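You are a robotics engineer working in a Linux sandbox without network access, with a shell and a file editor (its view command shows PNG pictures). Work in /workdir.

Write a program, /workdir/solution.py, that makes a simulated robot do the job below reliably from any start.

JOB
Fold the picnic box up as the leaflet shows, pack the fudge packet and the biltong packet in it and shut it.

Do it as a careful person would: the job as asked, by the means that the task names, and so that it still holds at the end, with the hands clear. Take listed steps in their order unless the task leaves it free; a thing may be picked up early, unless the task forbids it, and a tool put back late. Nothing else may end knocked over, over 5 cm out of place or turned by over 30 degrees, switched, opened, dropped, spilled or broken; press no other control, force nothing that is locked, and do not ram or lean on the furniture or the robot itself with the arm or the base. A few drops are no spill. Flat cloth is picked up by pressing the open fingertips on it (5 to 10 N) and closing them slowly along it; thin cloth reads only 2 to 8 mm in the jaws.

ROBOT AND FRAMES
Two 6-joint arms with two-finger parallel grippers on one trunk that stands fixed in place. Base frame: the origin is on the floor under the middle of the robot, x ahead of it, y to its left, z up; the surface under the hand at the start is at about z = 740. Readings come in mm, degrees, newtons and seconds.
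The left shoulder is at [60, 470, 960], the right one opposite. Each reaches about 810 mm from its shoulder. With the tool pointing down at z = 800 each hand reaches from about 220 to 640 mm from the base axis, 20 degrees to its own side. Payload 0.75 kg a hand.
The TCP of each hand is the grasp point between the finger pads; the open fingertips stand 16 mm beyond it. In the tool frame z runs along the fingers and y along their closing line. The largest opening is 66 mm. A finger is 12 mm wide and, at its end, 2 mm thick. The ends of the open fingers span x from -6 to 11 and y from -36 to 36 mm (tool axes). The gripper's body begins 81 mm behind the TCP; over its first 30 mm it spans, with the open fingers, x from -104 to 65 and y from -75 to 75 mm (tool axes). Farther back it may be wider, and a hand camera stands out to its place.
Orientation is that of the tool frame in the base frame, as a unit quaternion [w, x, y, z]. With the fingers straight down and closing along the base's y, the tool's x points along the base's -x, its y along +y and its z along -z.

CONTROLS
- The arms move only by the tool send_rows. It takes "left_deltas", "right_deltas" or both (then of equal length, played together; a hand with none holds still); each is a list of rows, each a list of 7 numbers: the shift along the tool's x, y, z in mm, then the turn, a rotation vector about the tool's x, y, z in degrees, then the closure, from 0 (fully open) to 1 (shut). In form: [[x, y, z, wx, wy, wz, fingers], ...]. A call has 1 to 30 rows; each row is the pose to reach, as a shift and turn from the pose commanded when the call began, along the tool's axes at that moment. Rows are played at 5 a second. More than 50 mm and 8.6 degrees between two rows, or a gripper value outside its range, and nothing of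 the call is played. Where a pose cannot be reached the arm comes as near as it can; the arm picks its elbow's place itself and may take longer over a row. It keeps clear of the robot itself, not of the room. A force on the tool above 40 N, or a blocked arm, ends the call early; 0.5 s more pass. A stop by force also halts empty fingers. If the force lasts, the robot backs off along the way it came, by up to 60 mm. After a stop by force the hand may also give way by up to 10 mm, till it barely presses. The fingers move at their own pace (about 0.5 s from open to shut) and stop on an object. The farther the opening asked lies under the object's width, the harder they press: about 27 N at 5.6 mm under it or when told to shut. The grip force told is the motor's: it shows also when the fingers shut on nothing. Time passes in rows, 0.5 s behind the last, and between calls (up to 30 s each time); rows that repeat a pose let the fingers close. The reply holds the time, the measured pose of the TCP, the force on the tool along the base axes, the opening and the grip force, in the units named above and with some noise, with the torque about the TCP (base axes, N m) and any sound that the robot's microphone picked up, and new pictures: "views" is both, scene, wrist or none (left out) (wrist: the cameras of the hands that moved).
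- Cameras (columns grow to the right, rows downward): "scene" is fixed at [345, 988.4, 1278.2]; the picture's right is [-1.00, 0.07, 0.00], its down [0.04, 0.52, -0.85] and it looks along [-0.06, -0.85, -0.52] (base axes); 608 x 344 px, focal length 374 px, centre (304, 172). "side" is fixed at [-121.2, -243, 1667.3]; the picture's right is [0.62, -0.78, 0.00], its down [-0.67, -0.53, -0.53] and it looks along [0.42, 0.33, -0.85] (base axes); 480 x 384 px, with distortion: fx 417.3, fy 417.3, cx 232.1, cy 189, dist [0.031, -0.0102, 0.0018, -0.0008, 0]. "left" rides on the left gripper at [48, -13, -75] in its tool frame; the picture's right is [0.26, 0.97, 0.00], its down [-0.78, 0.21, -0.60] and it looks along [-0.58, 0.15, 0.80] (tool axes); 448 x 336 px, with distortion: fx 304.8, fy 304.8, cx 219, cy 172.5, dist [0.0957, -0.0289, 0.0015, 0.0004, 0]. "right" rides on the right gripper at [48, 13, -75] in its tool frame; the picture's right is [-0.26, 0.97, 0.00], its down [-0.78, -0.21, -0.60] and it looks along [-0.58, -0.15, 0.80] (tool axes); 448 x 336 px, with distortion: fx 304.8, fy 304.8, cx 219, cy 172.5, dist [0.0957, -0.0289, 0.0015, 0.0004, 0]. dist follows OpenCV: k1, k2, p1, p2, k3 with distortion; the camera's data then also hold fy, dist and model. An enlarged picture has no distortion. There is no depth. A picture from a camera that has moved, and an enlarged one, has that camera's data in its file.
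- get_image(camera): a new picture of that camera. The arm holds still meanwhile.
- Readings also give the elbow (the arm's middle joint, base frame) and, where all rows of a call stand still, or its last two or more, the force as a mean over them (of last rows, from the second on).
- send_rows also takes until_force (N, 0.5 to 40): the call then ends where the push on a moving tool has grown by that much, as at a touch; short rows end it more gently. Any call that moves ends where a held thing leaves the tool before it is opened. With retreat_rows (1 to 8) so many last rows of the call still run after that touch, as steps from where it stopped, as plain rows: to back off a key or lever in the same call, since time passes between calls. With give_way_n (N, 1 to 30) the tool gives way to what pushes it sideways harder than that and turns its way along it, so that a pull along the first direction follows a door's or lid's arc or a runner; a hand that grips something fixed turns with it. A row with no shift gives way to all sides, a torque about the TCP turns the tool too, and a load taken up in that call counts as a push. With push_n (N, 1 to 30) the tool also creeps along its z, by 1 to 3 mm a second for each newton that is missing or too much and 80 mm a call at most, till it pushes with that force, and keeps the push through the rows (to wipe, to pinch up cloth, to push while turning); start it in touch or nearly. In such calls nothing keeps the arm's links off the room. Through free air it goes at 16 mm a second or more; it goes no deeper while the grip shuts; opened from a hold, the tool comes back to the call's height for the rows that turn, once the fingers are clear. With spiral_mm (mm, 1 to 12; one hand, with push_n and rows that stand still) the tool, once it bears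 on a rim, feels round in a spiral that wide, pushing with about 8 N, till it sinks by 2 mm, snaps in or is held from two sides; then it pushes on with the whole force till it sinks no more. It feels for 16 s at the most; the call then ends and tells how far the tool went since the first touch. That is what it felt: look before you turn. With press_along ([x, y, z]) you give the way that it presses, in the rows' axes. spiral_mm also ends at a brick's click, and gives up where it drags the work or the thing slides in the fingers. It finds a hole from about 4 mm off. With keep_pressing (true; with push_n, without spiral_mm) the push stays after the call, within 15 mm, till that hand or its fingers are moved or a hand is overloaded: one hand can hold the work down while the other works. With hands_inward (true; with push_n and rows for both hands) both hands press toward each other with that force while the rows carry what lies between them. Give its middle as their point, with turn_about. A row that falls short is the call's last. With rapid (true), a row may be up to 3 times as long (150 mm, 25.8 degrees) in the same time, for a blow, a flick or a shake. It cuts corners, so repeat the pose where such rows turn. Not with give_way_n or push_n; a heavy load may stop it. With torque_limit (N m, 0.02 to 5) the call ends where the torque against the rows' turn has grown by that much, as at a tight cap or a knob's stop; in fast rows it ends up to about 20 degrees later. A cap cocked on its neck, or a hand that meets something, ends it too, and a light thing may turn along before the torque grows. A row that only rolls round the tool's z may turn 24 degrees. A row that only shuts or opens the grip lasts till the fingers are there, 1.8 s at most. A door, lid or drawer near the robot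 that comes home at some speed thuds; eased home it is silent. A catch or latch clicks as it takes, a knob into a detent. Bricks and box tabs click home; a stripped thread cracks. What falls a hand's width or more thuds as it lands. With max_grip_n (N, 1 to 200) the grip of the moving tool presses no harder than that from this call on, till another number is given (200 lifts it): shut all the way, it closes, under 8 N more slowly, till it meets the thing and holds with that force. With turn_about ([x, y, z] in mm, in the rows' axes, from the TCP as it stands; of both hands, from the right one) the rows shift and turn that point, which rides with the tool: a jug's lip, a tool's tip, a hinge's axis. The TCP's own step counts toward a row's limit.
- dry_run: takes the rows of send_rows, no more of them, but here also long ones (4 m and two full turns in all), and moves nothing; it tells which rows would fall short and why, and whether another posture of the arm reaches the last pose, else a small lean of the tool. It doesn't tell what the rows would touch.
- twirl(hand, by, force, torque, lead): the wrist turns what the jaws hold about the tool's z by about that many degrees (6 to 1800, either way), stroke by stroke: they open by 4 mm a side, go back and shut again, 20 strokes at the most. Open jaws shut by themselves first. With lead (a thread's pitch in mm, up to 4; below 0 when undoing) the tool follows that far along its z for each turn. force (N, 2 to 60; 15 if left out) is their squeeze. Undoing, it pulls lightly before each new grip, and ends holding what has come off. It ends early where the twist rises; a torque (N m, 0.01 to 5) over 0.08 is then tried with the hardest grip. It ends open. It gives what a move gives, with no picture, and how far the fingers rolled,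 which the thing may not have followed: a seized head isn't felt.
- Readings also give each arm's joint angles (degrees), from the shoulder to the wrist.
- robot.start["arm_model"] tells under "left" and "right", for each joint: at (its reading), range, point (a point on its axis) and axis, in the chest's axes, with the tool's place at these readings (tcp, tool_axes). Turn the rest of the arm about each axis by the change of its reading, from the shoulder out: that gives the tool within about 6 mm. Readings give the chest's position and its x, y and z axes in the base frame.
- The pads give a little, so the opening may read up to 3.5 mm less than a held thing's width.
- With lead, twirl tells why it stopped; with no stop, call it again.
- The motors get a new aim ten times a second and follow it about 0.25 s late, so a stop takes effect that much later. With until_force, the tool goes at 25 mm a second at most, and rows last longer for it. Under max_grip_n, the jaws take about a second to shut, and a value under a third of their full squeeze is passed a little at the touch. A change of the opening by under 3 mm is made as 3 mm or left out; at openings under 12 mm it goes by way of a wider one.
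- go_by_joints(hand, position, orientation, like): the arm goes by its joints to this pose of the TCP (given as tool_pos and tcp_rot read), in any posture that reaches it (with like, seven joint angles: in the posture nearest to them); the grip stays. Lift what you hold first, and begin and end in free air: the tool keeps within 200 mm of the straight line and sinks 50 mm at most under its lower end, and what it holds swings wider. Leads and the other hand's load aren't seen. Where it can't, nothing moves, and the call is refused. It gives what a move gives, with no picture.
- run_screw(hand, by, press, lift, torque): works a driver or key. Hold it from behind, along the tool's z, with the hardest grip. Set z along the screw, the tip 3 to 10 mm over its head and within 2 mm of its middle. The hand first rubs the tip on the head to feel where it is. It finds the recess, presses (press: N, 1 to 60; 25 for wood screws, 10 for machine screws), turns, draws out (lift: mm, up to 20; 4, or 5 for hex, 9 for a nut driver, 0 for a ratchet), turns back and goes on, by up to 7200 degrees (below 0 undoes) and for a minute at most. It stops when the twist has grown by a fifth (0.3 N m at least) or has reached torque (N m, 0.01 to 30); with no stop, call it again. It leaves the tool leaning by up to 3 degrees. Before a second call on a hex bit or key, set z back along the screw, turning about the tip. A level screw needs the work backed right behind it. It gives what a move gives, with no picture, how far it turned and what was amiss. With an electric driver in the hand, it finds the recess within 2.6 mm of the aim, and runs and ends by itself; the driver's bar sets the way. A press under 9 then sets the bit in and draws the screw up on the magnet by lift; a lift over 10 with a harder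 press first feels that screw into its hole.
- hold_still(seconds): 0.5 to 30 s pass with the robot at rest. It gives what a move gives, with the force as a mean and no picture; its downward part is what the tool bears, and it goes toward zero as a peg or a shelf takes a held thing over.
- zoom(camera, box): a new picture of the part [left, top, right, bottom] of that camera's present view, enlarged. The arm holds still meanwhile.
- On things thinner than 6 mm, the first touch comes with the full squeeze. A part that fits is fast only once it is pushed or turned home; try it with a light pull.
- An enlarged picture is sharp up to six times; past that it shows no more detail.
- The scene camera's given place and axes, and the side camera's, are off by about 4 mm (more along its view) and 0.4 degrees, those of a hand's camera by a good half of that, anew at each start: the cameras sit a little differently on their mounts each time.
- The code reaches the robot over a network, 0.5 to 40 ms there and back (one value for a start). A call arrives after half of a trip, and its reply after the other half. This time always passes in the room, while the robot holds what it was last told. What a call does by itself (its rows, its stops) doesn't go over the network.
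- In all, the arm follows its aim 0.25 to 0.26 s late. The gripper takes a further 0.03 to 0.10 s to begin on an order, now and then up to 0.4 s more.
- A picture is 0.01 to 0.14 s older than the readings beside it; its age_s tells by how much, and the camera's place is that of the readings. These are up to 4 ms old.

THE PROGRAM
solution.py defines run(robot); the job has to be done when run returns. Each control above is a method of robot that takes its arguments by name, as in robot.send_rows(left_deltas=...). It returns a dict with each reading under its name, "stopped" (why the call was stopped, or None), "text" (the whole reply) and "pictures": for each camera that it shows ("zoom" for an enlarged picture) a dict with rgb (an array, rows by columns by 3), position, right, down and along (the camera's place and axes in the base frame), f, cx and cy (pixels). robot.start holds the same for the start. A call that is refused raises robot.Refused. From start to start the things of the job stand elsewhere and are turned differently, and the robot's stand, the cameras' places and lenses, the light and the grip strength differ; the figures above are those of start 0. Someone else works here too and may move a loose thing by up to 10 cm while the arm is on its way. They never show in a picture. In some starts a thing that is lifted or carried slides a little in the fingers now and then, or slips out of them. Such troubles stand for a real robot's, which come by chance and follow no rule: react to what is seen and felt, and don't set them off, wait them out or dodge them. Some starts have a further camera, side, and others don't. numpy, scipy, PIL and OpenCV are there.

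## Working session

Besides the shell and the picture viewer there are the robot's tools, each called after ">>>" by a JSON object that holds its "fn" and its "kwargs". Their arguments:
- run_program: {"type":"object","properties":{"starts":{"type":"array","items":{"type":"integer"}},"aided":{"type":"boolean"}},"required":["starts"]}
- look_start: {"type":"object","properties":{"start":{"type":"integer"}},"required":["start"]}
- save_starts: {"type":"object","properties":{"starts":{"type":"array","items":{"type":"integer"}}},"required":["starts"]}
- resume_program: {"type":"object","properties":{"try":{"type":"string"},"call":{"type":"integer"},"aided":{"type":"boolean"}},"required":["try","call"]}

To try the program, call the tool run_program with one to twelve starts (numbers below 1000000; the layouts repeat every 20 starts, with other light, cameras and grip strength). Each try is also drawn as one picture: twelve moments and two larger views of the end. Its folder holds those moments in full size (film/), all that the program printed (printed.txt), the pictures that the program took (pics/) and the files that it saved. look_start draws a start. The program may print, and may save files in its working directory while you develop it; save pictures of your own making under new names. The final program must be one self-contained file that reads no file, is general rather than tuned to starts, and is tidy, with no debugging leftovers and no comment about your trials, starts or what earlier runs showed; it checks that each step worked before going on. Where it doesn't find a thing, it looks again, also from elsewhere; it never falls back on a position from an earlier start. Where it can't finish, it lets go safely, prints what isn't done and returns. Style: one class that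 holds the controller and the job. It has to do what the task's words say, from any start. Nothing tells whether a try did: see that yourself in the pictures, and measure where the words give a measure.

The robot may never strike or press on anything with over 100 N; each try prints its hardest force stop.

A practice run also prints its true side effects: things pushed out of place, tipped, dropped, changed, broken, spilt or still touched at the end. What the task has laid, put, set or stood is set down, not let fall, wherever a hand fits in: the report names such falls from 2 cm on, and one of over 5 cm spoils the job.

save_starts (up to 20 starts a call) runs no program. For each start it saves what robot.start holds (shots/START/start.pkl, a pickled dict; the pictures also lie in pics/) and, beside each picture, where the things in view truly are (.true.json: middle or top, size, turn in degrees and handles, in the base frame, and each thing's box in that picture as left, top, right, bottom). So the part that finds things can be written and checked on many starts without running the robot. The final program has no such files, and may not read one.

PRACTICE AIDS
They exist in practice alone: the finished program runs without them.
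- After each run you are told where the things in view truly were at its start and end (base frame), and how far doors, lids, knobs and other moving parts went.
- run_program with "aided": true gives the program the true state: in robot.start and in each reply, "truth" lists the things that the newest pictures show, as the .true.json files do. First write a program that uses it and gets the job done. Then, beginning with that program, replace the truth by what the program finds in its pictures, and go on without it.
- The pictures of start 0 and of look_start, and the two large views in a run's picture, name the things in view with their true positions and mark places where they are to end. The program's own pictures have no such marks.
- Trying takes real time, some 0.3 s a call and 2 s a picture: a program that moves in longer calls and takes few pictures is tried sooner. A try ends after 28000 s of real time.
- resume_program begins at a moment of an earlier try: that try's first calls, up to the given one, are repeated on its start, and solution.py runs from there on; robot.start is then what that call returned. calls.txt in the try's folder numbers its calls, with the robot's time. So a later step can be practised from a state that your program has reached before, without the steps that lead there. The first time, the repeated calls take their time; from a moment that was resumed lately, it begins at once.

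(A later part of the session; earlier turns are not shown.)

```bash
cd /workdir; cat src/p6.py
```

```text
    # ---- Moving the box ----

    def clearance(self, box, poses):
        """How many mm these hand poses, and the box itself, have to spare with the box at this place.

        A pose is an arm, a fingertip's place in the box frame, the tool's lean, roll and turn, the opening and the finger.
        """
        panels = self.panels(box, self.folds)
        corners = np.vstack(panels)
        spare = [(self.leaflet_x + LEAFLET_LEAN * (corners[:, 2] - TABLE) - corners[:, 0]).min(), panels[0][:, 0].min() - self.edge_x + 10]
        for arm, place, angles, gap, finger in poses:
            point = self.at(*place, box)
            spare += [self.room_at(arm, point, self.tool(*angles, box), finger, gap)] + [point[0] - self.edge_x - 8] * (place[2] < 4)
        return min(spare)

    def best_place(self, lowest, poses):
        """The place of the box, with a y of at least this, that leaves the most room for these poses."""
        def merit(box):
            return min(self.clearance(box, poses), 15) - 0.2 * abs(box[2]) - 0.015 * norm(box[:2] - self.box[:2])

        best = max((vec(x, y, 2) for x in range(270, 460, 20) for y in np.arange(lowest, HIGHEST_Y - 30, 20)), key=merit)
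        for step in vec((10, 10, 3), (5, 5, 2), (3, 3, 2), (2, 2, 1)):
            places = [best + step * signs for signs in product((-1, 0, 1), repeat=3)]
            best = max((box for box in places if lowest <= box[1] <= HIGHEST_Y - 10 and abs(box[2]) < 10), key=merit)
        return best

    def station(self, lowest, poses, watch):
        """See that the box lies square, not beyond this y, and so that the hands have room for these poses."""
        for attempt in range(4):
            spare = self.clearance(self.box, poses)
            placed = lowest - 6 - 2 * attempt < self.box[1] < HIGHEST_Y and abs(self.box[2]) < 12
            if placed and spare >= 5:
                return
            goal = self.best_place(lowest, poses)
            self.note("station", self.box, spare, goal, self.clearance(goal, poses))  # dbg
            if placed and spare >= self.clearance(goal, poses) - 2.5 - attempt:
                return
            (self.slide if self.locked() else self.drag)(goal)
            self.look(watch)
        raise RuntimeError("the box is not where the hands have room")

    def drag(self, goal):
        """Press two fingertips on the blank and draw it over the table."""
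        grips, down = [], -12 * UP
        for arm, places in zip(self.arms, ((125, 200), (-125, -175) if self.folds["front wall"] < 3 else (-50,))):
            options = [(arm, (u, v, CARD), (-arm.side * lean, 0, 0), 0, 0) for u in (0, 40, -40) for v in places for lean in (20, 32, 44)]
            grips.append(max(options, key=lambda grip: min(6, *(self.room_at(arm, self.at(*grip[1], box), self.tool(*grip[2], (0, 0, 0)))
                                                                for box in (self.box, goal)))))
        self.hop(*[(arm, self.at(*place) + 11 * UP, self.tool(*angles, (0, 0, 0)), 0, 0) for arm, place, angles, _, _ in grips])
        self.play(*[(arm, self.line(arm, [to(self.at(*place)), to(force=down)], mm=5)) for arm, place, *_ in grips])
        tips = lambda: np.array([(*self.tip_pose(arm, 0, self.read_joints(arm))[0][:2], TABLE + CARD) for arm in self.arms])
        start, shift = tips() - self.at(0, 0, 0), goal - self.box
        count = math.ceil(max(norm(shift[:2]), 3 * abs(shift[2])) / 12) + 1
        way = np.array([start @ rz(shift[2] * s).T + self.at(0, 0, 0, self.box + shift * s) for s in np.linspace(0, 1, count + 1)])
        pulls = np.diff(way, axis=0)
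        pulls *= 2.2 / max(np.linalg.norm(pulls, axis=2).max(), 1)
        self.play(*[(arm, self.line(arm, [to(point, force=down + pull) for point, pull in zip(way[1:, i], pulls[:, i])]))
                    for i, arm in enumerate(self.arms)])
        for _ in range(4):
            misses = way[-1] - tips()
            if np.linalg.norm(misses, axis=1).max() < 1.8:
                break
            self.play(*[(arm, self.line(arm, [to(self.tip_pose(arm)[0] + np.clip(miss, -10, 10))], mm=5)) for arm, miss in zip(self.arms, misses)])
        self.note("dragged", np.linalg.norm(way[-1] - tips(), axis=1))  # dbg
        self.play(*[(arm, self.line(arm, [to(tip, force=down), to(force=NONE), to(tip + 12 * UP)], newtons=6)) for arm, tip in zip(self.arms, tips())])
        self.box = goal

    def slide(self, goal):
        """Take the finished tray by its front wall and slide it over the table."""
        arm = self.right
        self.hop((arm, self.at(0, -88, 26), self.tool(), 36, 0))
        self.play((arm, self.still(arm, 6, 0)), max_grip_n=14)
        self.check_grip(arm, 6, 14, "the front wall")
        self.move(arm, to(self.at(0, -88, 26, goal), self.tool(box=goal)), mm=12)
        self.settle(arm)
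        self.box = goal
        self.play((arm, self.still(arm, 2, 33)))
        self.play((arm, self.still(arm)), max_grip_n=200)

    def check_grip(self, arm, low, high, thing):
        if not low < self.reading[arm.name + "_finger_gap"] < high:
            raise RuntimeError(f"{thing} is not between the fingers")

    def hold(self, arm, place, angles, force):
        """Press the box on the table with shut fingers."""
        self.hop((arm, self.at(*place) + 11 * UP, self.tool(*angles), 0, 0))
        self.move(arm, to(self.at(*place)), to(force=force), mm=5)

    # ---- Folding ----

    def stroke(self, arm, finger, arc, outward, length, rest, top, push):
        """Push a fingertip against a panel's edge and carry the edge up to an angle. Tells whether it kept it."""
        edge = arc(rest, length)
        under = min(edge[2] - TABLE, 9)
        height = edge[2] - TABLE - under
        start, on_table = arc(0, length + 6) + height * UP, UP * (height < 0.5)
        self.move(arm, to(start + 3 * UP), to(start, force=-3 * on_table), finger=finger, mm=5)
        self.move(arm, to(edge - under * UP, force=-push / 2 * outward - 2 * on_table), to(force=-push * outward - 2 * on_table),
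                  to(force=-push * outward), finger=finger, mm=3, newtons=3)
        self.note("engaged", arm, finger)  # dbg
        self.move(arm, *[to(arc(angle, length) - under * UP, force=-np.clip(400 / length / sin(angle), 4, push) * outward)
                         for angle in np.linspace(rest + 3, top, int((top - rest) / 6) + 1)], finger=finger)
        self.note("stroke", arm, finger, rest, top, push)  # dbg
        return self.reading[arm.name + "_grasp_force"] > 0.7

    def prise(self, arm, finger, arc, outward, length, rest, pushes):
        """Bend a flat panel up so that its edge stays off the table. Tells whether that was felt to work."""
        for push in pushes:
            kept = self.stroke(arm, finger, arc, outward, length, rest, 40, push)
            self.move(arm, to(arc(24, length), force=-2 * outward), to(arc(12, length + 4), force=NONE), to(arc(0, length + 7) + 10 * UP),
                      finger=finger, mm=8, newtons=3)
            self.note("released")  # dbg
            if kept:
                return True
        return False

    def fold_over(self, name, arm, k, crease, length, rotation, gap, top):
        """Raise a side or a wing, k toward u, and bend it to an angle from which it springs back upright."""
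        outward, finger, rest = self.way(k, 0), -k * arm.side, self.folds[name]
        self.expected[name] = rest if rest > 50 else 0
        arc = self.arc(*crease, outward)
        pressing = lambda angle: UP * cos(angle) - outward * sin(angle)
        if rest > 50:
            self.hop((arm, arc(rest - 20, length - 10) + 4 * outward, rotation, 42, finger))
        else:
            self.hop((arm, arc(0, length + 6) + 9 * UP, rotation, gap, finger))
            if rest < 12 and not self.prise(arm, finger, arc, outward, length, 0, (12, 12, 14, 10) if "side" in name else (10, 11, 12, 8)):
                raise RuntimeError(f"the {name} slips off the finger")
            self.stroke(arm, finger, arc, outward, length, max(rest, 12), 60, 5)
        aims = [to(arc(angle, length - 10), gap=opening, force=-4 * outward) for angle, opening in ((72, 50), (85, 42), (100, 34), (112, 26))
                if angle > rest - 15]
        forces = (4.5, 5, 6, 8, 11, 14, 16) if "side" in name else (3.5, 4, 4.5, 5, 5.5, 6, 7)
        aims += [to(arc(angle, length - 10), gap=18, force=force * pressing(angle))
                 for angle, force in zip((122, 133, 139, 145, 150, 155, 160), forces) if angle <= top]
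        ears = {key: -40 for key, panel in PANELS.items() if panel[0] == name and top > 155}
        self.expected |= {name: 79 if top < 155 else 91 if ears else 95, **ears}
        self.move(arm, *aims, finger=finger, newtons=2)
        force = norm(arm.force)
        for _ in range(4):
            high = self.tip_pose(arm, finger, self.read_joints(arm))[0][2] - arc(top, length - 10)[2]
            self.note("high", high, force)  # dbg
            if high < (3 if ears else 2) or top < 155:
                break
            force += 3 if "side" in name else 1.5
            self.move(arm, to(arc(top, length - 10), force=force * pressing(top)), finger=finger, newtons=1.6)
        if high < -6:
            self.expected |= dict.fromkeys([name, *ears], 0)
        elif high < 5 and top > 155:
            self.creased.add(name)
        self.call("hold_still", seconds=4)
        self.note("over", arm, finger)  # dbg
        self.move(arm, *[to(arc(angle, length - 10), gap=opening, force=force * pressing(angle))
                         for angle, opening, force in ((145, 20, 5), (135, 22, 3), (120, 26, 1), (105, 34, 0), (92, 42, 0), (80, 44, 0))], finger=finger)
        if "side" in name:
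            self.move(arm, *[to(self.at(u * k, crease[1], z)) for u, z in ((88, 44), (80, 48), (80, 85))], finger=-finger, mm=9)

    def side_poses(self, k):
        """The holding hand's pose, and the outermost ones of the working hand."""
        worker, holder = self.arms[::k]
        v, angles = (50, (0, 4, 90)) if k > 0 else (-60, (0, -2.5, -94))
        first = ((145.7 * k, v, 0), angles, 58 if k > 0 else 63) if self.folds[f"{FAR_NEAR[k]} side"] <= 50 else ((112 * k, v, 38), angles, 42)
        return [(holder, (-25 * k, v / 10, CARD), (37 * k, 0, 90 * holder.side), 0, 0), (worker, *first, -1), (worker, (88 * k, v, 44), angles, 44, 1)]

    def fold_side(self, k, top):
        name, poses = f"{FAR_NEAR[k]} side", self.side_poses(k)
        self.station(TRAY_Y, poses, WATCH_TRAY)
        (holder, place, leaning, _, _), (worker, (_, v, _), angles, gap, _), _ = poses
        self.hold(holder, place, leaning, self.way(6 * k, 0, -22))
        self.fold_over(name, worker, k, (86.5 * k, v), 53.2, self.tool(*angles), gap, top)
        self.rise(worker)

    def fold_ear(self, k, end):
        """Sweep an ear inward with one finger, bend it on with the other and pinch it flat against its side."""
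        name = f"{FAR_NEAR[k]} {'back' if end > 0 else 'front'} ear"
        worker, holder = self.arms[::end]
        lean, outer = -end * (32 if (k, end) == (1, -1) else 20), -k * end
        u = np.clip(103 - 33 * math.tan(math.radians(min(self.folds[name], 0))), 114, 137)
        held, first = (holder, (0, -20 * end, CARD), (32 * end, 0, 0), 0, 0), (lean, 5 if k > 0 else -1, 90 * end)
        self.station(TRAY_Y, [held, (worker, (u * k, 120 * end, 31), first, 60, outer), (worker, (85 * k, 54 * end, 24), (lean, 0, 90 * end), 0, 0)],
                     WATCH_TRAY)
        self.expected = {name: self.folds[name], f"{FAR_NEAR[k]} side": 90}
        self.hold(*held[:3], -18 * UP)
        at = lambda u, v, z: self.at(u * k, v * end, z)
        self.hop((worker, at(u, 120, 62), self.tool(*first), 60, outer))
        self.move(worker, to(at(u, 120, 31)), finger=outer, mm=12)
        rows = self.line(worker, [to(at(106, 123, 25), gap=45), to(at(88, 126, 16)), to(at(75, 122, 15)), to(at(64, 113, 16)),
                                  to(at(57, 100, 18), self.tool(lean, 0, 90 * end)), to(at(55, 84, 22)), *[to(gap=gap) for gap in (34, 23, 13, 13)]], outer, 9)
        self.play((worker, rows))
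        self.move(worker, *[to(at(u, v, 24), gap=gap) for u, v, gap in (
            (45, 92, 13), (48, 100, 13), (50, 104, 26), (51, 105, 40), (52, 105, 54), (52, 105, 66), (52, 103, 66), (51, 97, 66),
            (49, 88, 66), (48, 78, 66), (48, 66, 66), (50, 54, 66))], finger=-outer)
        self.play((worker, self.line(worker, [to(at(85, 54, 24), gap=gap) for gap in (53, 40, 26, 17, 10, 0, 0, 0, 0, 0)])),
                  (holder, self.line(holder, [to(force=-7 * UP)])))
        if 5 < self.reading[worker.name + "_finger_gap"] < 14:
            self.creased.add(name)
            self.expected[name] = 98
        self.note("pinched", worker, 0)  # dbg
        self.move(worker, *[to(at(88, 54, z), gap=gap) for gap, z in ((14, 24), (22, 24), (30, 28), (38, 34), (44, 44), (44, 58), (44, 74), (44, 90))],
                  finger=outer)

    def fold_front(self):
        """Take the front wall one step further: off the table, up, or over the ears until its tabs click."""
        arm, outward = self.right, self.way(0, -1)
        held = (self.left, (0, 40, CARD), (-35, 0, 0), 0, 0)
        if self.folds["front wall"] < 20:
            self.station(TRAY_Y, [held, (arm, (0, -211, 0), (15, 0, 0), 50, -1), (arm, (0, -92, 15), (-12, 0, 0), 30, -1)], WATCH_FRONT)
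        outward = self.way(0, -1)
        arc, wall = self.arc(0, -91.5, outward), self.folds["front wall"]
        rest = wall + (self.folds["wall top"] + self.folds["inner wall"]) / 2
        self.hold(*held[:3], self.way(0, -3 * (wall < 20), -18))
        if wall < 20 and rest < 3:
            self.expected = {"front wall": 5}
            self.hop((arm, arc(0, 119) + 9 * UP, self.tool(15), 50, -1))
            self.prise(arm, -1, arc, outward, 111, 0, (10, 11))
        elif wall < 20:
            self.expected = {"front wall": 30, "wall top": 2, "inner wall": 1}
            under = 111 - 0.5 * (arc(rest, 111)[2] - TABLE - 3)
            self.hop((arm, arc(0, 121) + 9 * UP, self.tool(28), 50, -1))
            self.move(arm, to(arc(0, 121) + 3 * UP), to(arc(0, under) + 2 * UP, force=-2.5 * outward), finger=-1, mm=6)
            self.move(arm, *[to(arc(angle, radius), self.tool(lean), force=-2 * outward) for angle, radius, lean in (
                (8, under - 4, 30), (18, under - 8, 35), (30, 92, 40), (45, 88, 45), (60, 86, 45), (72, 86, 45))], finger=-1, mm=14)
            self.note("scooped", arm, -1)  # dbg
            self.move(arm, to(arc(50, 95), force=NONE), to(arc(30, 110)), to(arc(20, 142)), finger=-1, mm=20)
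        else:
            self.expected = {name: self.folds[name] for name in ("front wall", "wall top", "inner wall")}
            self.roll_front(arc, outward, wall)

    def roll_front(self, arc, outward, wall):
        """One finger keeps the front wall upright while the other bends its top over and the inner wall down."""
        arm, inside = self.right, lambda v, z: self.at(0, v - 91.5, z + CARD / 2)
        under = lambda angle: arc(angle, 111) - (outward * cos(59) + UP * sin(59)) * 28 if angle < 59 else arc(angle, 83 + (angle - 59) * 0.3)
        if self.folds["wall top"] + self.folds["inner wall"] < 30:
            self.hop((arm, arc(0, 142) + UP * (under(wall)[2] - TABLE), self.tool(45), 0, 1))
            self.move(arm, to(under(wall) + 10 * outward), to(under(wall), force=-2 * outward), finger=1, mm=10)
            self.move(arm, *[to(under(angle), gap=np.clip((angle - 45) * 1.4, 0, 50)) for angle in np.linspace(wall + 5, 88, 9)], finger=1)
            first = 0
        else:
            self.hop((arm, arc(wall - 25, 40) + 40 * outward, self.tool(45), WIDEST, -1))
            self.move(arm, to(arc(wall - 10, 40), force=-2 * outward), to(inside(-11, 42)), finger=-1, mm=8)
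            first = 4
        self.note("up", arm, 1)  # dbg
        self.expected = {"front wall": 32, "wall top": 30, "inner wall": 30}
        spans = ((-32, 58, 3, 93, 3, 0), (-26, 56, 10, 93, 4, 1), (-20, 52, 18, 90, 3, 1), (-14, 47, 26, 85, 2, 1), (-11, 42, 33, 79, 1, 1),
                 (-9, 36, 39, 71, 1, 2), (-7, 30, 43, 62, 1, 2), (-6, 25, 45, 54, 1, 3), (-5, 21, 45, 46, 1, 4), (-4, 18, 43, 37, 1, 4),
                 (-3, 16, 39, 29, 1, 3), (-2, 15, 34, 23, 2, 2), (-2, 15, 29, 18, 3, 1), (-2, 15, 25, 15.5, 3, 0))
        for part in (spans[first:5], spans[5:8], spans[8:11], spans[11:]):
            self.move(arm, *[to(inside(v, z), self.tool(atan2(far_z - z, far_v - v)), min(WIDEST, math.hypot(far_v - v, far_z - z)), -push * outward - press * UP)
                             for v, z, far_v, far_z, push, press in part], finger=-1)
            self.note("roll", arm, -1)  # dbg
        self.move(arm, *[to(inside(v, 15), self.tool(lean), gap, -2 * outward) for v, lean, gap in ((-5.9, -6, 28.6), (-9.8, -12, 32.2))], finger=-1)
        self.move(arm, *[to(inside(-9.8 + 9.8 * share, 15), self.tool(12 * share - 12), gap, 4 * UP - 2 * outward) for share, gap in (
            (0, 22), (0.1, 18), (0.25, 14), (0.4, 11), (0.6, 7.5), (0.8, 7.5), (1, 7.5), (1, 7.5))], finger=-1)
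        self.note("pinch", arm, -1)  # dbg
        if 6 < self.reading["right_finger_gap"] < 16:
            self.expected = {"front wall": 85, "wall top": 78, "inner wall": 95}
        for press in (12, 20, 26):
            if not self.clicked:
                self.move(arm, to(inside(3.4, 13), self.tool(), force=-2 * outward - press * UP))
                self.note("pressed", arm, 0, press, self.clicked)  # dbg
        if self.clicked:
            self.folds, self.expected = self.folds | LOCKED, {}
        self.move(arm, to(force=-2 * outward))
        self.play((arm, self.still(arm, 2, 26)))

    def locked(self):
        return self.clicked and self.folds["front wall"] > 80

    def lid_edge_height(self):
        return self.panels(self.box, self.folds)[-1][:, 2].min() - TABLE

    def grip_flap(self):
        """Take the lid by its flap: from above if that stands up, else by getting a finger under it. Tells the flap's angle."""
        arm, outward, arc = self.left, self.way(0, 1), self.arc(0, 144.7, self.way(0, 1))
        wall, lid, flap = (self.folds[name] for name in ("back wall", "lid", "flap"))
        if flap > 30:
            point, rotation = self.flap_pose(wall, lid, flap)[:2]
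            self.hop((arm, point - 45 * rotation[:, 2], rotation, 36, 0))
            self.move(arm, to(point), mm=10)
            self.play((arm, self.still(arm, 4, 0)))
        else:
            rest = 1.24 * wall + lid + 0.2 * flap
            self.hop((arm, arc(0, 225) + 9 * UP, self.tool(-15), 50, 1))
            if rest < 2:
                if not self.prise(arm, 1, arc, outward, 216.8, 0, (5, 6)):
                    raise RuntimeError("the lid slips off the finger")
                rest = 5
            self.move(arm, to(arc(0, 229) + 3 * UP, self.tool(-28)), to(arc(0, 217 - 98 * sin(min(rest, 12))) + 2 * UP, force=-1.5 * outward),
                      finger=1, mm=8)
            self.move(arm, *[to(arc(angle, radius), self.tool(lean), force=NONE) for angle, radius, lean in (
                (8, 208, -35), (14, 204, -42), (24, 198, -48), (36, 190, -52)) if angle > min(rest, 30)], finger=1, mm=14)
            self.move(arm, *[to(arc(36, 190), gap=gap) for gap in (38, 26, 14, 4, 0, 0, 0)], finger=1)
        self.note("flap gripped", arm, 0)  # dbg
        self.check_grip(arm, 1, 8, "the flap")
        return flap if flap > 30 else 0

    def flap_pose(self, wall, lid, flap, pull=0):
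        """The waypoint at which the fingers, holding the flap, set these three folds."""
        slope = wall + lid + flap
        return to(self.on_lid(wall, lid, 173.4) + 16 * self.way(0, cos(slope), sin(slope)), self.tool(slope - 90),
                  force=pull * self.way(0, cos(wall + lid), sin(wall + lid)))

    def take_flap(self):
        """Press the floor on the table with one hand and take the flap with the other. Tells the flap's angle."""
        held = (self.right, (0, 58, CARD), (33, 0, 0), 0, 0)
        self.station(WING_Y, [held, (self.left, (0, 370, 0), (-15, 0, 0), 50, 1)], WATCH_LID)
        self.expected = {"back wall": 11, "lid": 10, "flap": 65}
        self.hold(*held[:3], -18 * UP)
        return self.grip_flap()

    def leave_flap(self):
        self.check_grip(self.left, 1, 10, "the flap")
        self.move(self.left, self.flap_pose(25, 10, 66))
        self.play((self.left, self.still(self.left, 2, 33)))
        point, rotation = self.tip_pose(self.left)
        self.move(self.left, to(point - 55 * rotation[:, 2]))

    def fold_back(self):
        """Stand the back wall up by pulling at the flap, and on the way down bend the flap in."""
        arm, pose, flap = self.left, self.flap_pose, self.take_flap()
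        self.move(arm, *[pose(wall, lid, share * flap, pull) for wall, lid, share, pull in (
            (0, 37, 0.8, 0), (10, 32, 0.6, 4), (25, 22, 0.4, 5), (45, 10, 0.2, 4), (70, 4, 0, 3), (90, 0, 0, 2))], mm=22)
        self.call("hold_still", seconds=1)
        self.note("back up", arm, 0)  # dbg
        self.move(arm, pose(60, 5, 35), pose(35, 8, 75), pose(12, 5, 105), pose(8, 4, 130))
        self.call("hold_still", seconds=2)
        self.note("flap", arm, 0)  # dbg
        self.move(arm, pose(20, 6, 95))
        self.leave_flap()
        self.creased.add("back wall")

    def lift_lid(self):
        """Bend the lid up by its flap, so that a finger fits under it afterwards."""
        flap = self.take_flap()
        self.move(self.left, *[self.flap_pose(wall, lid, min(flap, 116 - wall - lid)) for wall, lid in ((5, 15), (15, 25), (30, 26), (42, 24))])
        self.call("hold_still", seconds=1)
        self.note("lid lifted", self.left, 0)  # dbg
        self.leave_flap()

    def fold_wing(self, k):
        """One hand presses the lid flat while the other folds a wing."""
        name, (angles, gap) = f"{FAR_NEAR[k]} wing", ((0, 4, 90), 50) if k > 0 else ((0, -2.5, 90), 62)
        self.station(WING_Y, [(self.right, (0, 205, CARD), (37, 0, -90), 0, 0), (self.left, (132.7 * k, 245, 0), angles, gap, -k)], WATCH_LID)
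        wall, lid = self.folds["back wall"], self.folds["lid"]
        self.expected = {"back wall": 10, "lid": 7}
        self.hop((self.right, self.on_lid(wall, lid, 60, -22), self.tool(37, 0, -90), 0, 0))
        self.move(self.right, *[to(self.on_lid(wall * s, lid * s, 60, -CARD / 2)) for s in np.linspace(1, 0, 6)], to(force=self.way(4 * k, 0, -22)), mm=12)
        self.fold_over(name, self.left, k, (82.2 * k, 245), 44.5, self.tool(*angles), gap, 164)
        self.rise(self.left)

    def raise_lid(self):
        """Swing the lid up and over until it stands ajar, while the other hand backs the front wall."""
        arm, wall, lid = self.left, self.folds["back wall"], self.folds["lid"]
        self.hop((self.right, self.at(0, -108, 30), self.tool(45), 0, 0))
        self.move(self.right, to(self.at(0, -95, 30)), mm=6)
        edge = self.on_lid(wall, lid, 173.4, CARD / 2)
        path = [(max(angle, wall), max(bend, lid), along, lean) for angle, bend, along, lean in (
            (28, 12, 150, -60), (45, 10, 130, -70), (62, 12, 95, -70), (76, 14, 60, -66), (84, 16, 46, -62)) if angle > min(wall, 80)]
        if wall + lid < 40:
            drop = min(45, edge[2] - TABLE - 3)
            self.hop((arm, edge + self.way(0, 30, -drop), self.tool(-42), 0, 0))
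            self.move(arm, to(edge + self.way(0, -0.42 * drop, -drop)), mm=10)
            path.insert(0, (wall, lid, 169 - 0.42 * drop, -48))
        else:
            point = self.on_lid(wall, lid, path[0][2], 4)
            self.hop((arm, point + self.way(0, 30 + max(0, (edge - point) @ self.way(0, 1))), self.tool(path[0][3]), 0, 0))
            self.move(arm, to(point), mm=12)
        self.folds |= {"back wall": 80, "lid": 20}
        self.expected = {"back wall": 20, "lid": 20, "flap": 65}
        self.move(arm, *[to(self.on_lid(angle, bend, along, 2.5), self.tool(lean)) for angle, bend, along, lean in path], mm=20)
        self.note("lid up", arm, 0)  # dbg
        self.move(arm, *[to(self.on_lid(angle, np.clip(lid, bend, 62), 44, 2), self.tool(lean), gap, self.way(0, -push))
                         for angle, bend, gap, lean, push in (
            (86, 18, 14, -60, 1), (88, 20, 28, -60, 1), (89, 23, 42, -60, 1.5), (90, 26, 54, -60, 1.5), (90, 30, 63, -59, 2),
            (91, 35, 63, -59, 2), (91, 40, 63, -59, 2), (91, 45, 63, -59, 2), (91, 50, 62, -56, 2), (91, 55, 62, -53, 2),
            (91, 59, 61, -51, 2), (91, 62, 61, -49, 2), (91, 62, 61, -49, 0))], finger=-1)
        self.note("ajar", arm, -1)  # dbg

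    def tuck_flap(self):
        """One finger lowers the lid while the other bends the flap back and leads it in behind the front wall."""
        arm = self.right
        lid = lambda angle, along=132: self.on_lid(90, angle, along, CARD / 2)
        flap = lambda angle, bend, along: (self.on_lid(90, angle, 173.4) + along * self.way(0, -sin(angle + bend), cos(angle + bend))
                                           + CARD / 2 * self.way(0, cos(angle + bend), sin(angle + bend)))

        def span(pairs, force=NONE):
            aims = [(back, (back - front) @ self.way(0, 1), (back - front)[2]) for back, front in pairs]
            self.move(arm, *[to(back, self.tool(atan2(up, ahead)), min(WIDEST, math.hypot(up, ahead)), force) for back, ahead, up in aims], finger=1)

        self.move(arm, to(self.at(0, -135, 34)), to(self.at(0, -145, 110), self.tool(30)))
        self.move(arm, to(self.at(0, -58, 190), self.tool(5), WIDEST), to(lid(44, 142), self.tool(-5)), finger=1)
        span([(lid(angle, 142), flap(angle, 40, 31)) for angle in (48, 52, 55, 58, 60, 61, 61)])
        self.note("on lid", arm, 1)  # dbg
        self.move(self.left, to(force=self.way(0, -2)))
        span([(lid(first, along), flap(second, bend, reach)) for first, along, second, bend, reach in (
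            (61, 142, 61, 48, 31), (61, 142, 61.5, 58, 31), (61, 141, 62, 68, 31), (61, 140, 62.5, 78, 31), (61.5, 138, 63, 88, 31),
            (62, 136, 64, 98, 32), (62.5, 134, 65, 107, 33), (63, 132, 66, 115, 34), (64, 132, 67, 123, 35), (65, 132, 68, 127, 35))])
        self.note("flap bent", arm, 1)  # dbg
        span([(lid(angle), self.at(0, v, z)) for angle, v, z in ((68, -60, 79), (72, -62, 72), (75, -64, 66), (77, -66, 63), (79, -69, 62), (81, -73, 61))])
        self.note("flap in", arm, 1)  # dbg
        self.move(self.left, to(force=NONE))
        span([(lid(angle), self.at(0, v, z)) for angle, v, z in ((82, -80, 63), (83, -88, 64), (84, -96, 64), (86, -103, 63), (88, -104, 60))])
        span([(lid(90), lid(90, 196))] * 3, -3 * UP)
        self.note("lid pressed", arm, 1)  # dbg
        if self.tip_error(arm, 1)[2] < 4:
            self.creased.add("lid")

    def shut(self):
        return "lid" in self.creased and self.folds["back wall"] + self.folds["lid"] > 174

    def shut_lid(self):
        self.creased.discard("lid")
        self.look(WATCH_BOX)
        self.station(PACKING_Y, [(self.right, (0, -95, 30), (45, 0, 0), 0, 0), (self.left, (0, 340, 20), (-42, 0, 0), 0, 0)], WATCH_BOX)
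        self.raise_lid()
        self.tuck_flap()
        self.expected = {"back wall": 89, "lid": 91, "flap": 88}
        point = self.tip_pose(self.left)[0]
        self.move(self.left, to(point + self.way(0, 40, 40)), to(point + self.way(0, 80, 120)))
```

```bash
cd /workdir; cat src/p5.py; cat dev/br; cat dev/calls.py | head -40
```

```text
    def snap(self, *poses):
        """Take a picture with each of these hands, given with its fingertips' pose."""
        self.fly(*[(arm, point, rotation, WIDEST, 0) for arm, point, rotation in poses], views="wrist")
        return [self.view_of(arm, self.reading["pictures"][arm.name]) for arm, _, _ in poses]

    def overview(self, shift=0):
        """Six views of the table from high up."""
        views = []
        for poses in ((((320, 330, 1075), ry(28)), ((320, -230, 1075), ry(28))),
                      (((360, 170, 1055), rx(-30) @ rz(90)), ((360, -200, 1055), rx(30) @ rz(-90))),
                      (((360, 430, 1035), rx(-5) @ rz(-90)), ((330, -70, 1035), ry(20) @ rx(15)))):
            views += self.snap(*[(arm, vec(*point) + (0, shift, 0), turn @ DOWN) for arm, (point, turn) in zip(self.arms, poses)])
        return views

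    def close_ups(self):
        """Six views of the flat blank, each with the hand turned in another way."""
        views = []
        for pair in (((0, 130, rx(-5) @ rz(-90)), (0, -50, rx(10) @ rz(90))),
                     ((20, 250, rx(-30) @ ry(15)), (20, -110, rx(35) @ ry(15))),
                     ((0, 280, rx(-10) @ rz(90)), (0, -190, rx(35) @ rz(-90)))):
            poses = []
            for arm, (u, v, turn) in zip(self.arms, pair):
                x, y, z = self.at(u, v, 0) - turn @ DOWN @ (arm.mount[0] + 290 * arm.mount[1][:, 2] - self.tip())
                while y > 0 and self.room_at(arm, vec(np.clip(x, 290, 380), y, z), turn @ DOWN) < 0:
                    y -= 20
                poses.append((arm, vec(np.clip(x, 290, 380), y, z), turn @ DOWN))
            views += self.snap(*poses)
        return views

    def calibrate(self, views):
        """Add these views of the flat blank to the calibration. Tells whether they agree well enough for that."""
        sights = [sight for sight in (self.sight_blank(view, self.box) for view in views) if sight]
        survey, fixes = SimpleNamespace(box=self.box, sights=sights), [arm.fix for arm in self.arms]
        self.surveys.append(survey)
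        while all(sum(sight.view.arm is arm for sight in sights) >= 2 for arm in self.arms) and len(sights) >= 0.55 * len(views):
            self.adjust()
            worst = int(np.argmax([sight.error for sight in sights]))
            self.note("calibrate", np.array([sight.error for sight in sights]), survey.box)  # dbg
            if sights[worst].error < 3.5:
                self.box = survey.box
                for view in views:
                    view.eye, view.axes = self.camera_pose(view.arm, view.q)
                return True
            del sights[worst]
        self.surveys.pop()
        self.left.fix, self.right.fix = fixes
        return False

    # ---- Finding things ----

    def find_blank(self, views):
        self.box, area = self.match(views, "card", lambda pose: self.panels(pose, self.folds), vec(340, 140, 0), 240, np.arange(-60, 61, 4), 6)
        return area > 60000

    def measure_table(self, views):
        """Find the table's near edge, its right end and the foot of the leaflets."""
        places = self.grid(vec(100, -700), (600, 350), 2)
        table, white, ground = (sum(self.sample(view, view.colours[name], places) for view in views) for name in ("table", "white", "ground"))

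        def border(profile):
            total = np.cumsum(profile)
            return 2 * np.flatnonzero(total >= total.max() - 0.2 * np.abs(profile).max())[[0, -1]].mean() + 1

        self.leaflet_x = 100 + border((table - white)[250:].sum(0))
        self.edge_x = 100 + border((ground + 0.02 - table)[250:400].sum(0))
        self.end_y = -700 + border((ground + 0.02 - table)[:, 90:190].sum(1))

    def find_packet(self, name, views, reach=400):
        """Find a packet within reach of where it was last seen. Tells whether it is there."""
        solid = partial(self.packet_corners, name)
        pose, area = self.match(views, name, solid, self.packets.get(name, vec(360, -100, 0)), reach, np.arange(-90, 90, 10), 4)
        if area < 2500:
            return False
        self.packets[name] = self.match(views, name, solid, pose, 8, np.arange(-8, 8.1, 2), 1)[0]
        self.note("packet", name, self.packets[name], area)  # dbg
        return True

    def survey(self):
        """Find the blank, the packets and the free part of the table, and calibrate the arms on the blank."""
        for shift in (0, 60, -60, 0):
            views = self.overview(shift)
            if self.find_blank(views):
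                views += self.close_ups()
                if self.calibrate(views) and all(self.find_packet(name, views) for name in PACKETS):
                    return self.measure_table(views)
        raise RuntimeError("the blank or a packet cannot be seen")

    @staticmethod
    def fold_range(name):
        return (-60, 105) if "ear" in name else (0, 125) if "wing" in name or name == "flap" else (0, 100) if name in SPRINGY else (0, 92)

    def surprise(self, folds):
        """How far these folds are from what was expected, counted as an area of misfit."""
        changes = np.abs([folds[name] - angle for name, angle in self.expected.items()])
        return (changes + np.minimum(5 * changes, 120)).sum()

    def scan_folds(self, views, box):
        """Guesses at the folds that were worked on: as expected, and where the box's outline best fits these views."""
        yield {**self.folds, **self.expected}
        corner, shape = box[:2] - (270, 330), (270, 180)
        places = self.grid(corner, shape, 3)
        seen = [self.sample(view, self.evidence(view, "card"), places) for view in views]
        seen = [cv2.erode(np.maximum(image, 0), None) * self.on_table(places) - cv2.erode(np.maximum(-image, 0), None) for image in seen]

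        def score(folds):
            panels = self.panels(box, folds)
            return sum(9 * (image * self.paint([self.shadow(view.eye, panel) for panel in panels], corner, shape, 3)).sum()
                       for view, image in zip(views, seen)) - self.surprise(folds)

        for share in (1, 0.5, 0) if self.expected else ():
            folds = {name: angle + share * (self.expected.get(name, angle) - angle) for name, angle in self.folds.items()}
            for name in list(self.expected) * 2:
                folds = max(({**folds, name: angle} for angle in (folds[name], *range(*self.fold_range(name), 5))), key=score)
            yield folds

    def fit_box(self, views, box):
        """The best fit of the box's pose and folds, begun at this pose."""
        fits = []
        for folds in self.scan_folds(views, box):
            spread = [0.01] * 6 + [6, 6, 2] + [5 if name in self.expected else 2 if abs(angle) > 2 else 0.5 for name, angle in folds.items()]
            fit = self.fit(views, box, folds, spread, (14, 8, 5, 3))
            if fit:
                fit.cost = sum(sum(self.mismatch(view, fit.box, fit.folds, 1)) for view in views) + self.surprise(fit.folds)
                self.note("fit", fit.box, fit.agreeing, fit.wrong, fit.cost, fit.unsure[6:9], [fit.folds[n] for n in self.expected])  # dbg
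                fits.append(fit)
                if fit.cost < 100:
                    break
        return min(fits, key=lambda fit: fit.cost, default=None)

    def read_box(self, views):
        """Bring the box's pose and folds up to date from these views. Tells whether they show it well enough."""
        box, folds = self.box, {**self.folds, **self.expected}
        for reach in (0, 24, 180):
            if reach:
                box = self.match(views, "card", lambda pose: self.panels(pose, folds), self.box, reach, np.arange(-8, 9) * (1 + reach / 90), 4)[0]
            fit = self.fit_box(views, box)
            if fit and fit.wrong < 200 and fit.agreeing > 40:
                self.box = fit.box
                if (fit.unsure[6:9] > (1.5, 1.5, 0.7)).any():
                    return False
                self.folds, self.expected = {name: np.clip(angle, *self.fold_range(name)) for name, angle in fit.folds.items()}, {}
                return True
        return False

    def look(self, watch):
        """Look at the box with both hands from two places; where it is not seen well, from others, and with all folds in doubt."""
        views = []
        for attempt, (u, v, z, lean) in enumerate(STANCES * (self.watched != watch)):
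            views = views[-2:] + self.snap(*[
                (arm, vec(np.clip(self.box[0] + u * arm.side, 260, 440), self.box[1] + place + v * arm.side, TABLE + z),
                 rx(-arm.side * lean) @ rz(90 * arm.side) @ DOWN) for arm, place in zip(self.arms, watch)])
            if attempt > 2:
                self.expected = {**self.folds, **self.expected}
            if attempt and self.read_box(views):
                self.watched = watch
                break
        if self.watched != watch:
            raise RuntimeError("the box cannot be made out")

    def check_box(self):
        """Raise if the pictures of the last reading show the table where the box should be."""
        for arm in self.arms:
            if arm.name in self.reading.get("pictures", {}):
                missing = self.mismatch(self.view_of(arm, self.reading["pictures"][arm.name]), self.box, self.folds, 4)[0]
                self.note("missing", missing)  # dbg
                if missing > 600:
                    self.expected = {}
                    raise RuntimeError("the box has been moved")

    def seek_packet(self, name):
        """Look for a packet from above, first where it was and then all over the table."""
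        y = min(self.packets[name][1] - 130, 0)
        if not self.find_packet(name, self.snap((self.right, vec(np.clip(self.packets[name][0], 290, 420), y, 980), rx(45) @ rz(-90) @ DOWN)), 160):
            if not any(self.find_packet(name, self.overview(shift), 500) for shift in (0, -100)):
                raise RuntimeError(f"the {name} packet cannot be seen")

#!/usr/bin/env python3
# br FILE... : brief view of out.txt: per step time, troubles
import sys,re,os
for f in sys.argv[1:]:
    p=f if os.path.isfile(f) else f'/workdir/runs/{f}/out.txt' if os.path.isdir(f'/workdir/runs/{f}') else f'/tmp/l/{f}.txt'
    out=[]; i=-1; st=0
    for l in open(p):
        l=l.rstrip(); m=re.match(r'\[(\d+)\]',l); n=m[1] if m else ''
        if ' STEP ' in l: i+=1; out.append(f'{"".join(w[0] for w in l.split("STEP ")[1].split(" |")[0].split())}@{n}')
        elif ' stroke ' in l: out.append("'" if float(re.search(r'gf ([\d.]+)',l)[1])>.7 else '.')
        elif ' station ' in l: out.append('s')
        elif ' guard ' in l: out.append('g') if out[-1]!='g' else 0
        elif 'look BAD' in l or 'look FAILED' in l or 'look False' in l: out.append(f'<{l.split()[2]}@{n}>')
        elif 'TROUBLE' in l or 'GAVE UP' in l or 'STOP' in l: out.append('\n   !'+re.sub(r't=\d+ |, approached as far as the arm can','',l.split(' |')[0])[:150]+'\n   ')
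        elif l.startswith(('END','Trace','  File','near')) or 'Error' in l or 's real' in l: out.append('\n   '+l[:260])
    print(f+':',' '.join(out).replace("' ","'").replace('. ','.'))
import sys,pickle,numpy as np
sys.path.insert(0,'/workdir/dev'); from st import *
run,a,b=sys.argv[1],int(sys.argv[2]),int(sys.argv[3])
G,J,log=load(run,-1)
box=None
for e in log:
    if e['kind']=='look' and 'true' in e: box=e['true'][0]
    if e['kind']=='call' and a<=e['n']<=b:
        r=e['reply']; J.reading=r; s=''
        for arm in J.arms:
            p,R=J.true_pose(arm,J.read_joints(arm)); t=(p+R@J.tip()-J.at(0,0,0,box))@G['rz'](box[2]) if len(sys.argv)<5 else p+R@J.tip()
            s+=f" {arm.name[0].upper()} {t} F{np.array(r[arm.name+'_force'])@G['rz'](box[2])} g{r[arm.name+'_finger_gap']:.0f}"
        print(e['n'],e['control'][:4],{k[0]:len(v) for k,v in e['args'].items() if 'deltas' in k},s,'STOP' if r.get('stopped') else '')
```

```bash
cd /workdir; dev/br 056_start1 056_start18; grep -n "" runs/056_start1/out.txt | awk -F'[][]' '$2>=685 && $2<=760' | cut -c1-260 | head -70
```

```text
056_start1: ctwa@8 
   ![24] STOP stopped in row 1 (right hand): the held thing left the tool; the commanded pose is now the measured one
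    
   ![29] TROUBLE the biltong packet is not between the fingers
    
   ![72] STOP stopped in row 2 (right hand): the held thing left the tool; the commanded pose is now the measured one
    btbir@84 s 
   ![96] STOP stopped in row 1 (left hand): the force on the tool passed its limit at 42 N (the readings are from after the stop); the commanded pose is n
    
   ![97] TROUBLE stopped in row 1 (left hand): the force on the tool passed its limit at 42 N (the readings are from after the stop); the commanded pose i
    rtfs@114 ''ftns@138 s 
   ![142] STOP stopped in row 4 (left hand): the force on the tool passed its limit at 40 N (the readings are from after the stop); the commanded pose is 
    
   ![143] TROUBLE stopped in row 4 (left hand): the force on the tool passed its limit at 40 N (the readings are from after the stop); the commanded pose 
    s s 
   ![175] TROUBLE right hand out of reach: row 3 (row 3: the arm would meet the robot's body; short by 5.0 mm and 0.0 degrees)
    s ''ftfs@209 s ftffe@241 s ftfbe@272 s ftnfe@303 s ftnbe@334 s ctwa@351 
   ![381] TROUBLE the fudge packet is not under the hand
    rtfwote@464 s s '
   ![530] STOP stopped in row 3 (right hand): the held thing left the tool; the commanded pose is now the measured one
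    
   ![532] STOP stopped in row 4 (right hand): the held thing left the tool; the commanded pose is now the measured one
    ftbwatf@545 s 'ctwa@584 ftfw@589 s ''ftnw@625 s ''ltlott@659 ptbp@659 s ptfp@693 
   ![726] STOP stopped in row 5 (right hand): the held thing left the tool; the commanded pose is now the measured one
    
   ![728] TROUBLE the fudge packet is not between the fingers
    
   ![762] TROUBLE the fudge packet is not under the hand
    
   ![794] TROUBLE the fudge packet is not under the hand
    
   ![827] TROUBLE the fudge packet is not under the hand
    
   ![859] TROUBLE the fudge packet is not under the hand
    
   ![869] GAVE UP the fudge packet is not under the hand
    
   END t=1728 real=4597 
   END fs:91 ns:90 fbe:101 nbe:93 ffe:90 nfe:90 fw:90 wt:81 iw:98 bw:9 l:7 fwg:96 nwg:96 fl:66 [32.0 0.8 14.0] [-68.1 -207.6 9.0]
056_start18: ctwa@8 btbir@48 s rtfs@68 .''ftns@99 s .''ftfs@141 s ftffe@174 s s s s 
   ![231] TROUBLE the box is not where the hands have room
    ftfbe@251 ftnfe@269 ftnbe@287 ctwa@304 rtfwote@306 s ......
   ![413] STOP stopped in row 3 (right hand): the held thing left the tool; the commanded pose is now the measured one
    
   ![415] STOP stopped in row 4 (right hand): the held thing left the tool; the commanded pose is now the measured one
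    <BAD@456> 
   ![458] TROUBLE the box has been moved
    <BAD@460> 
   ![462] TROUBLE the box has been moved
    <BAD@464> 
   ![466] TROUBLE the box has been moved
    <BAD@468> 
   ![470] TROUBLE the box has been moved
    <BAD@472> 
   ![474] TROUBLE the box has been moved
    <BAD@504> 
   ![505] GAVE UP the box has been moved
    
   END t=891 real=2530 
   END fs:92 ns:92 fbe:92 nbe:92 ffe:89 nfe:89 fw:48 wt:27 iw:62 [105.0 -291.0 11.0] [-33.0 -252.0 11.0]
351:[687] t=1303 carried R + [7.9 0.3 73.8] - [56.7 0.5 73.8] err [-0.5 0.3 -0.2] F [-3.3 -5.5 -0.7] gap 48.8 gf 3.3 | fs:91 ns:90 fbe:101 nbe:93 ffe:90 nfe:90 fw:90 wt:81 iw:98 bw:9 l:7 fwg:96 nwg:96 fl:66 [-0.9 -0.1 -0.0]
353:[689] t=1305 set down R + [6.9 -0.2 8.5] - [55.7 0.3 8.4] err [-1.6 -0.0 0.7] F [-0.3 -1.1 2.5] gap 48.8 gf 3.5 | fs:91 ns:90 fbe:101 nbe:93 ffe:90 nfe:90 fw:90 wt:81 iw:98 bw:9 l:7 fwg:96 nwg:96 fl:66 [-0.9 -0.1 -0.0]
354:[693] t=1315 packet biltong [381.0 -40.3 90.2] 3546.3 ERR [-0.1 3.7 0.4] z 754.0 tilt 0
355:[693] t=1315 real=3656 STEP pack the fudge packet | fs:91 ns:90 fbe:101 nbe:93 ffe:90 nfe:90 fw:90 wt:81 iw:98 bw:9 l:7 fwg:96 nwg:96 fl:66 [-0.9 -0.1 -0.4]
356:[697] t=1331 packet fudge [281.0 -248.9 90.0] 16851.3 ERR [1.3 -2.2 0.1] z 749.0 tilt 0
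357:[699] t=1339 fit [350.0 -44.9 0.3] 503 0.0 0.0 [0.3 0.2 0.1] ()
358:[699] look ok [350.0 -44.9 0.3] err [0.9 -0.0 0.4] fbe:-3 nbe:5 fl:4 | true fs:91 ns:90 fbe:101 nbe:93 ffe:90 nfe:90 fw:90 wt:81 iw:98 bw:9 l:7 fwg:96 nwg:96 fl:66
359:[700] t=1345 missing 0.0
360:[701] t=1346 missing 0.0
361:[703] t=1348 packet fudge [278.8 -261.2 90.0] 3298.3 ERR [-0.8 -14.5 0.1] z 749.0 tilt 0
362:[707] t=1352 packet fudge [278.8 -283.8 90.0] 3113.2 ERR [-0.8 -37.1 0.1] z 749.0 tilt 0
363:[717] t=1378 packet fudge [279.8 -248.4 90.0] 16292.0 ERR [0.2 -1.7 0.1] z 749.0 tilt 0
364:[722] t=1386 packet fudge [278.9 -253.3 90.0] 3283.4 ERR [-0.7 -6.5 0.1] z 749.0 tilt 0
365:[725] t=1392 gripped R + [-91.3 -210.5 5.0] - [-47.9 -210.3 5.0] err [0.1 -1.9 -1.0] F [-0.4 -0.3 4.5] gap 43.4 gf 5.8 | fs:91 ns:90 fbe:101 nbe:93 ffe:90 nfe:90 fw:90 wt:81 iw:98 bw:9 l:7 fwg:96 nwg:96 fl:66 [-0.9 0.0 -0.4]
367:[726] STOP stopped in row 5 (right hand): the held thing left the tool; the commanded pose is now the measured one
368:[728] t=1396 TROUBLE the fudge packet is not between the fingers | fs:91 ns:90 fbe:101 nbe:93 ffe:90 nfe:90 fw:90 wt:81 iw:98 bw:9 l:7 fwg:96 nwg:96 fl:66 [-0.9 0.0 -0.4]
369:[738] t=1420 packet fudge [282.9 -254.7 94.0] 14426.7 ERR [1.3 -2.0 0.1] z 749.0 tilt 0
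370:[740] t=1428 fit [349.6 -45.5 0.2] 451 0.0 0.0 [0.3 0.3 0.1] ()
371:[740] look ok [349.6 -45.5 0.2] err [0.5 -0.6 0.3] fbe:-3 nbe:5 nfe:-3 fl:4 | true fs:91 ns:90 fbe:101 nbe:93 ffe:90 nfe:90 fw:90 wt:81 iw:98 bw:9 l:7 fwg:96 nwg:96 fl:66
372:[741] t=1435 missing 0.0
373:[742] t=1436 missing 0.0
374:[743] t=1437 packet fudge [282.8 -281.5 93.2] 3064.1 ERR [1.1 -28.7 -0.7] z 749.0 tilt 0
375:[747] t=1441 packet fudge [284.5 -302.0 93.0] 2621.8 ERR [2.8 -49.3 -0.9] z 749.0 tilt 0
376:[758] t=1468 packet fudge [282.5 -254.6 93.0] 14287.3 ERR [0.8 -1.9 -0.9] z 749.0 tilt 0
```

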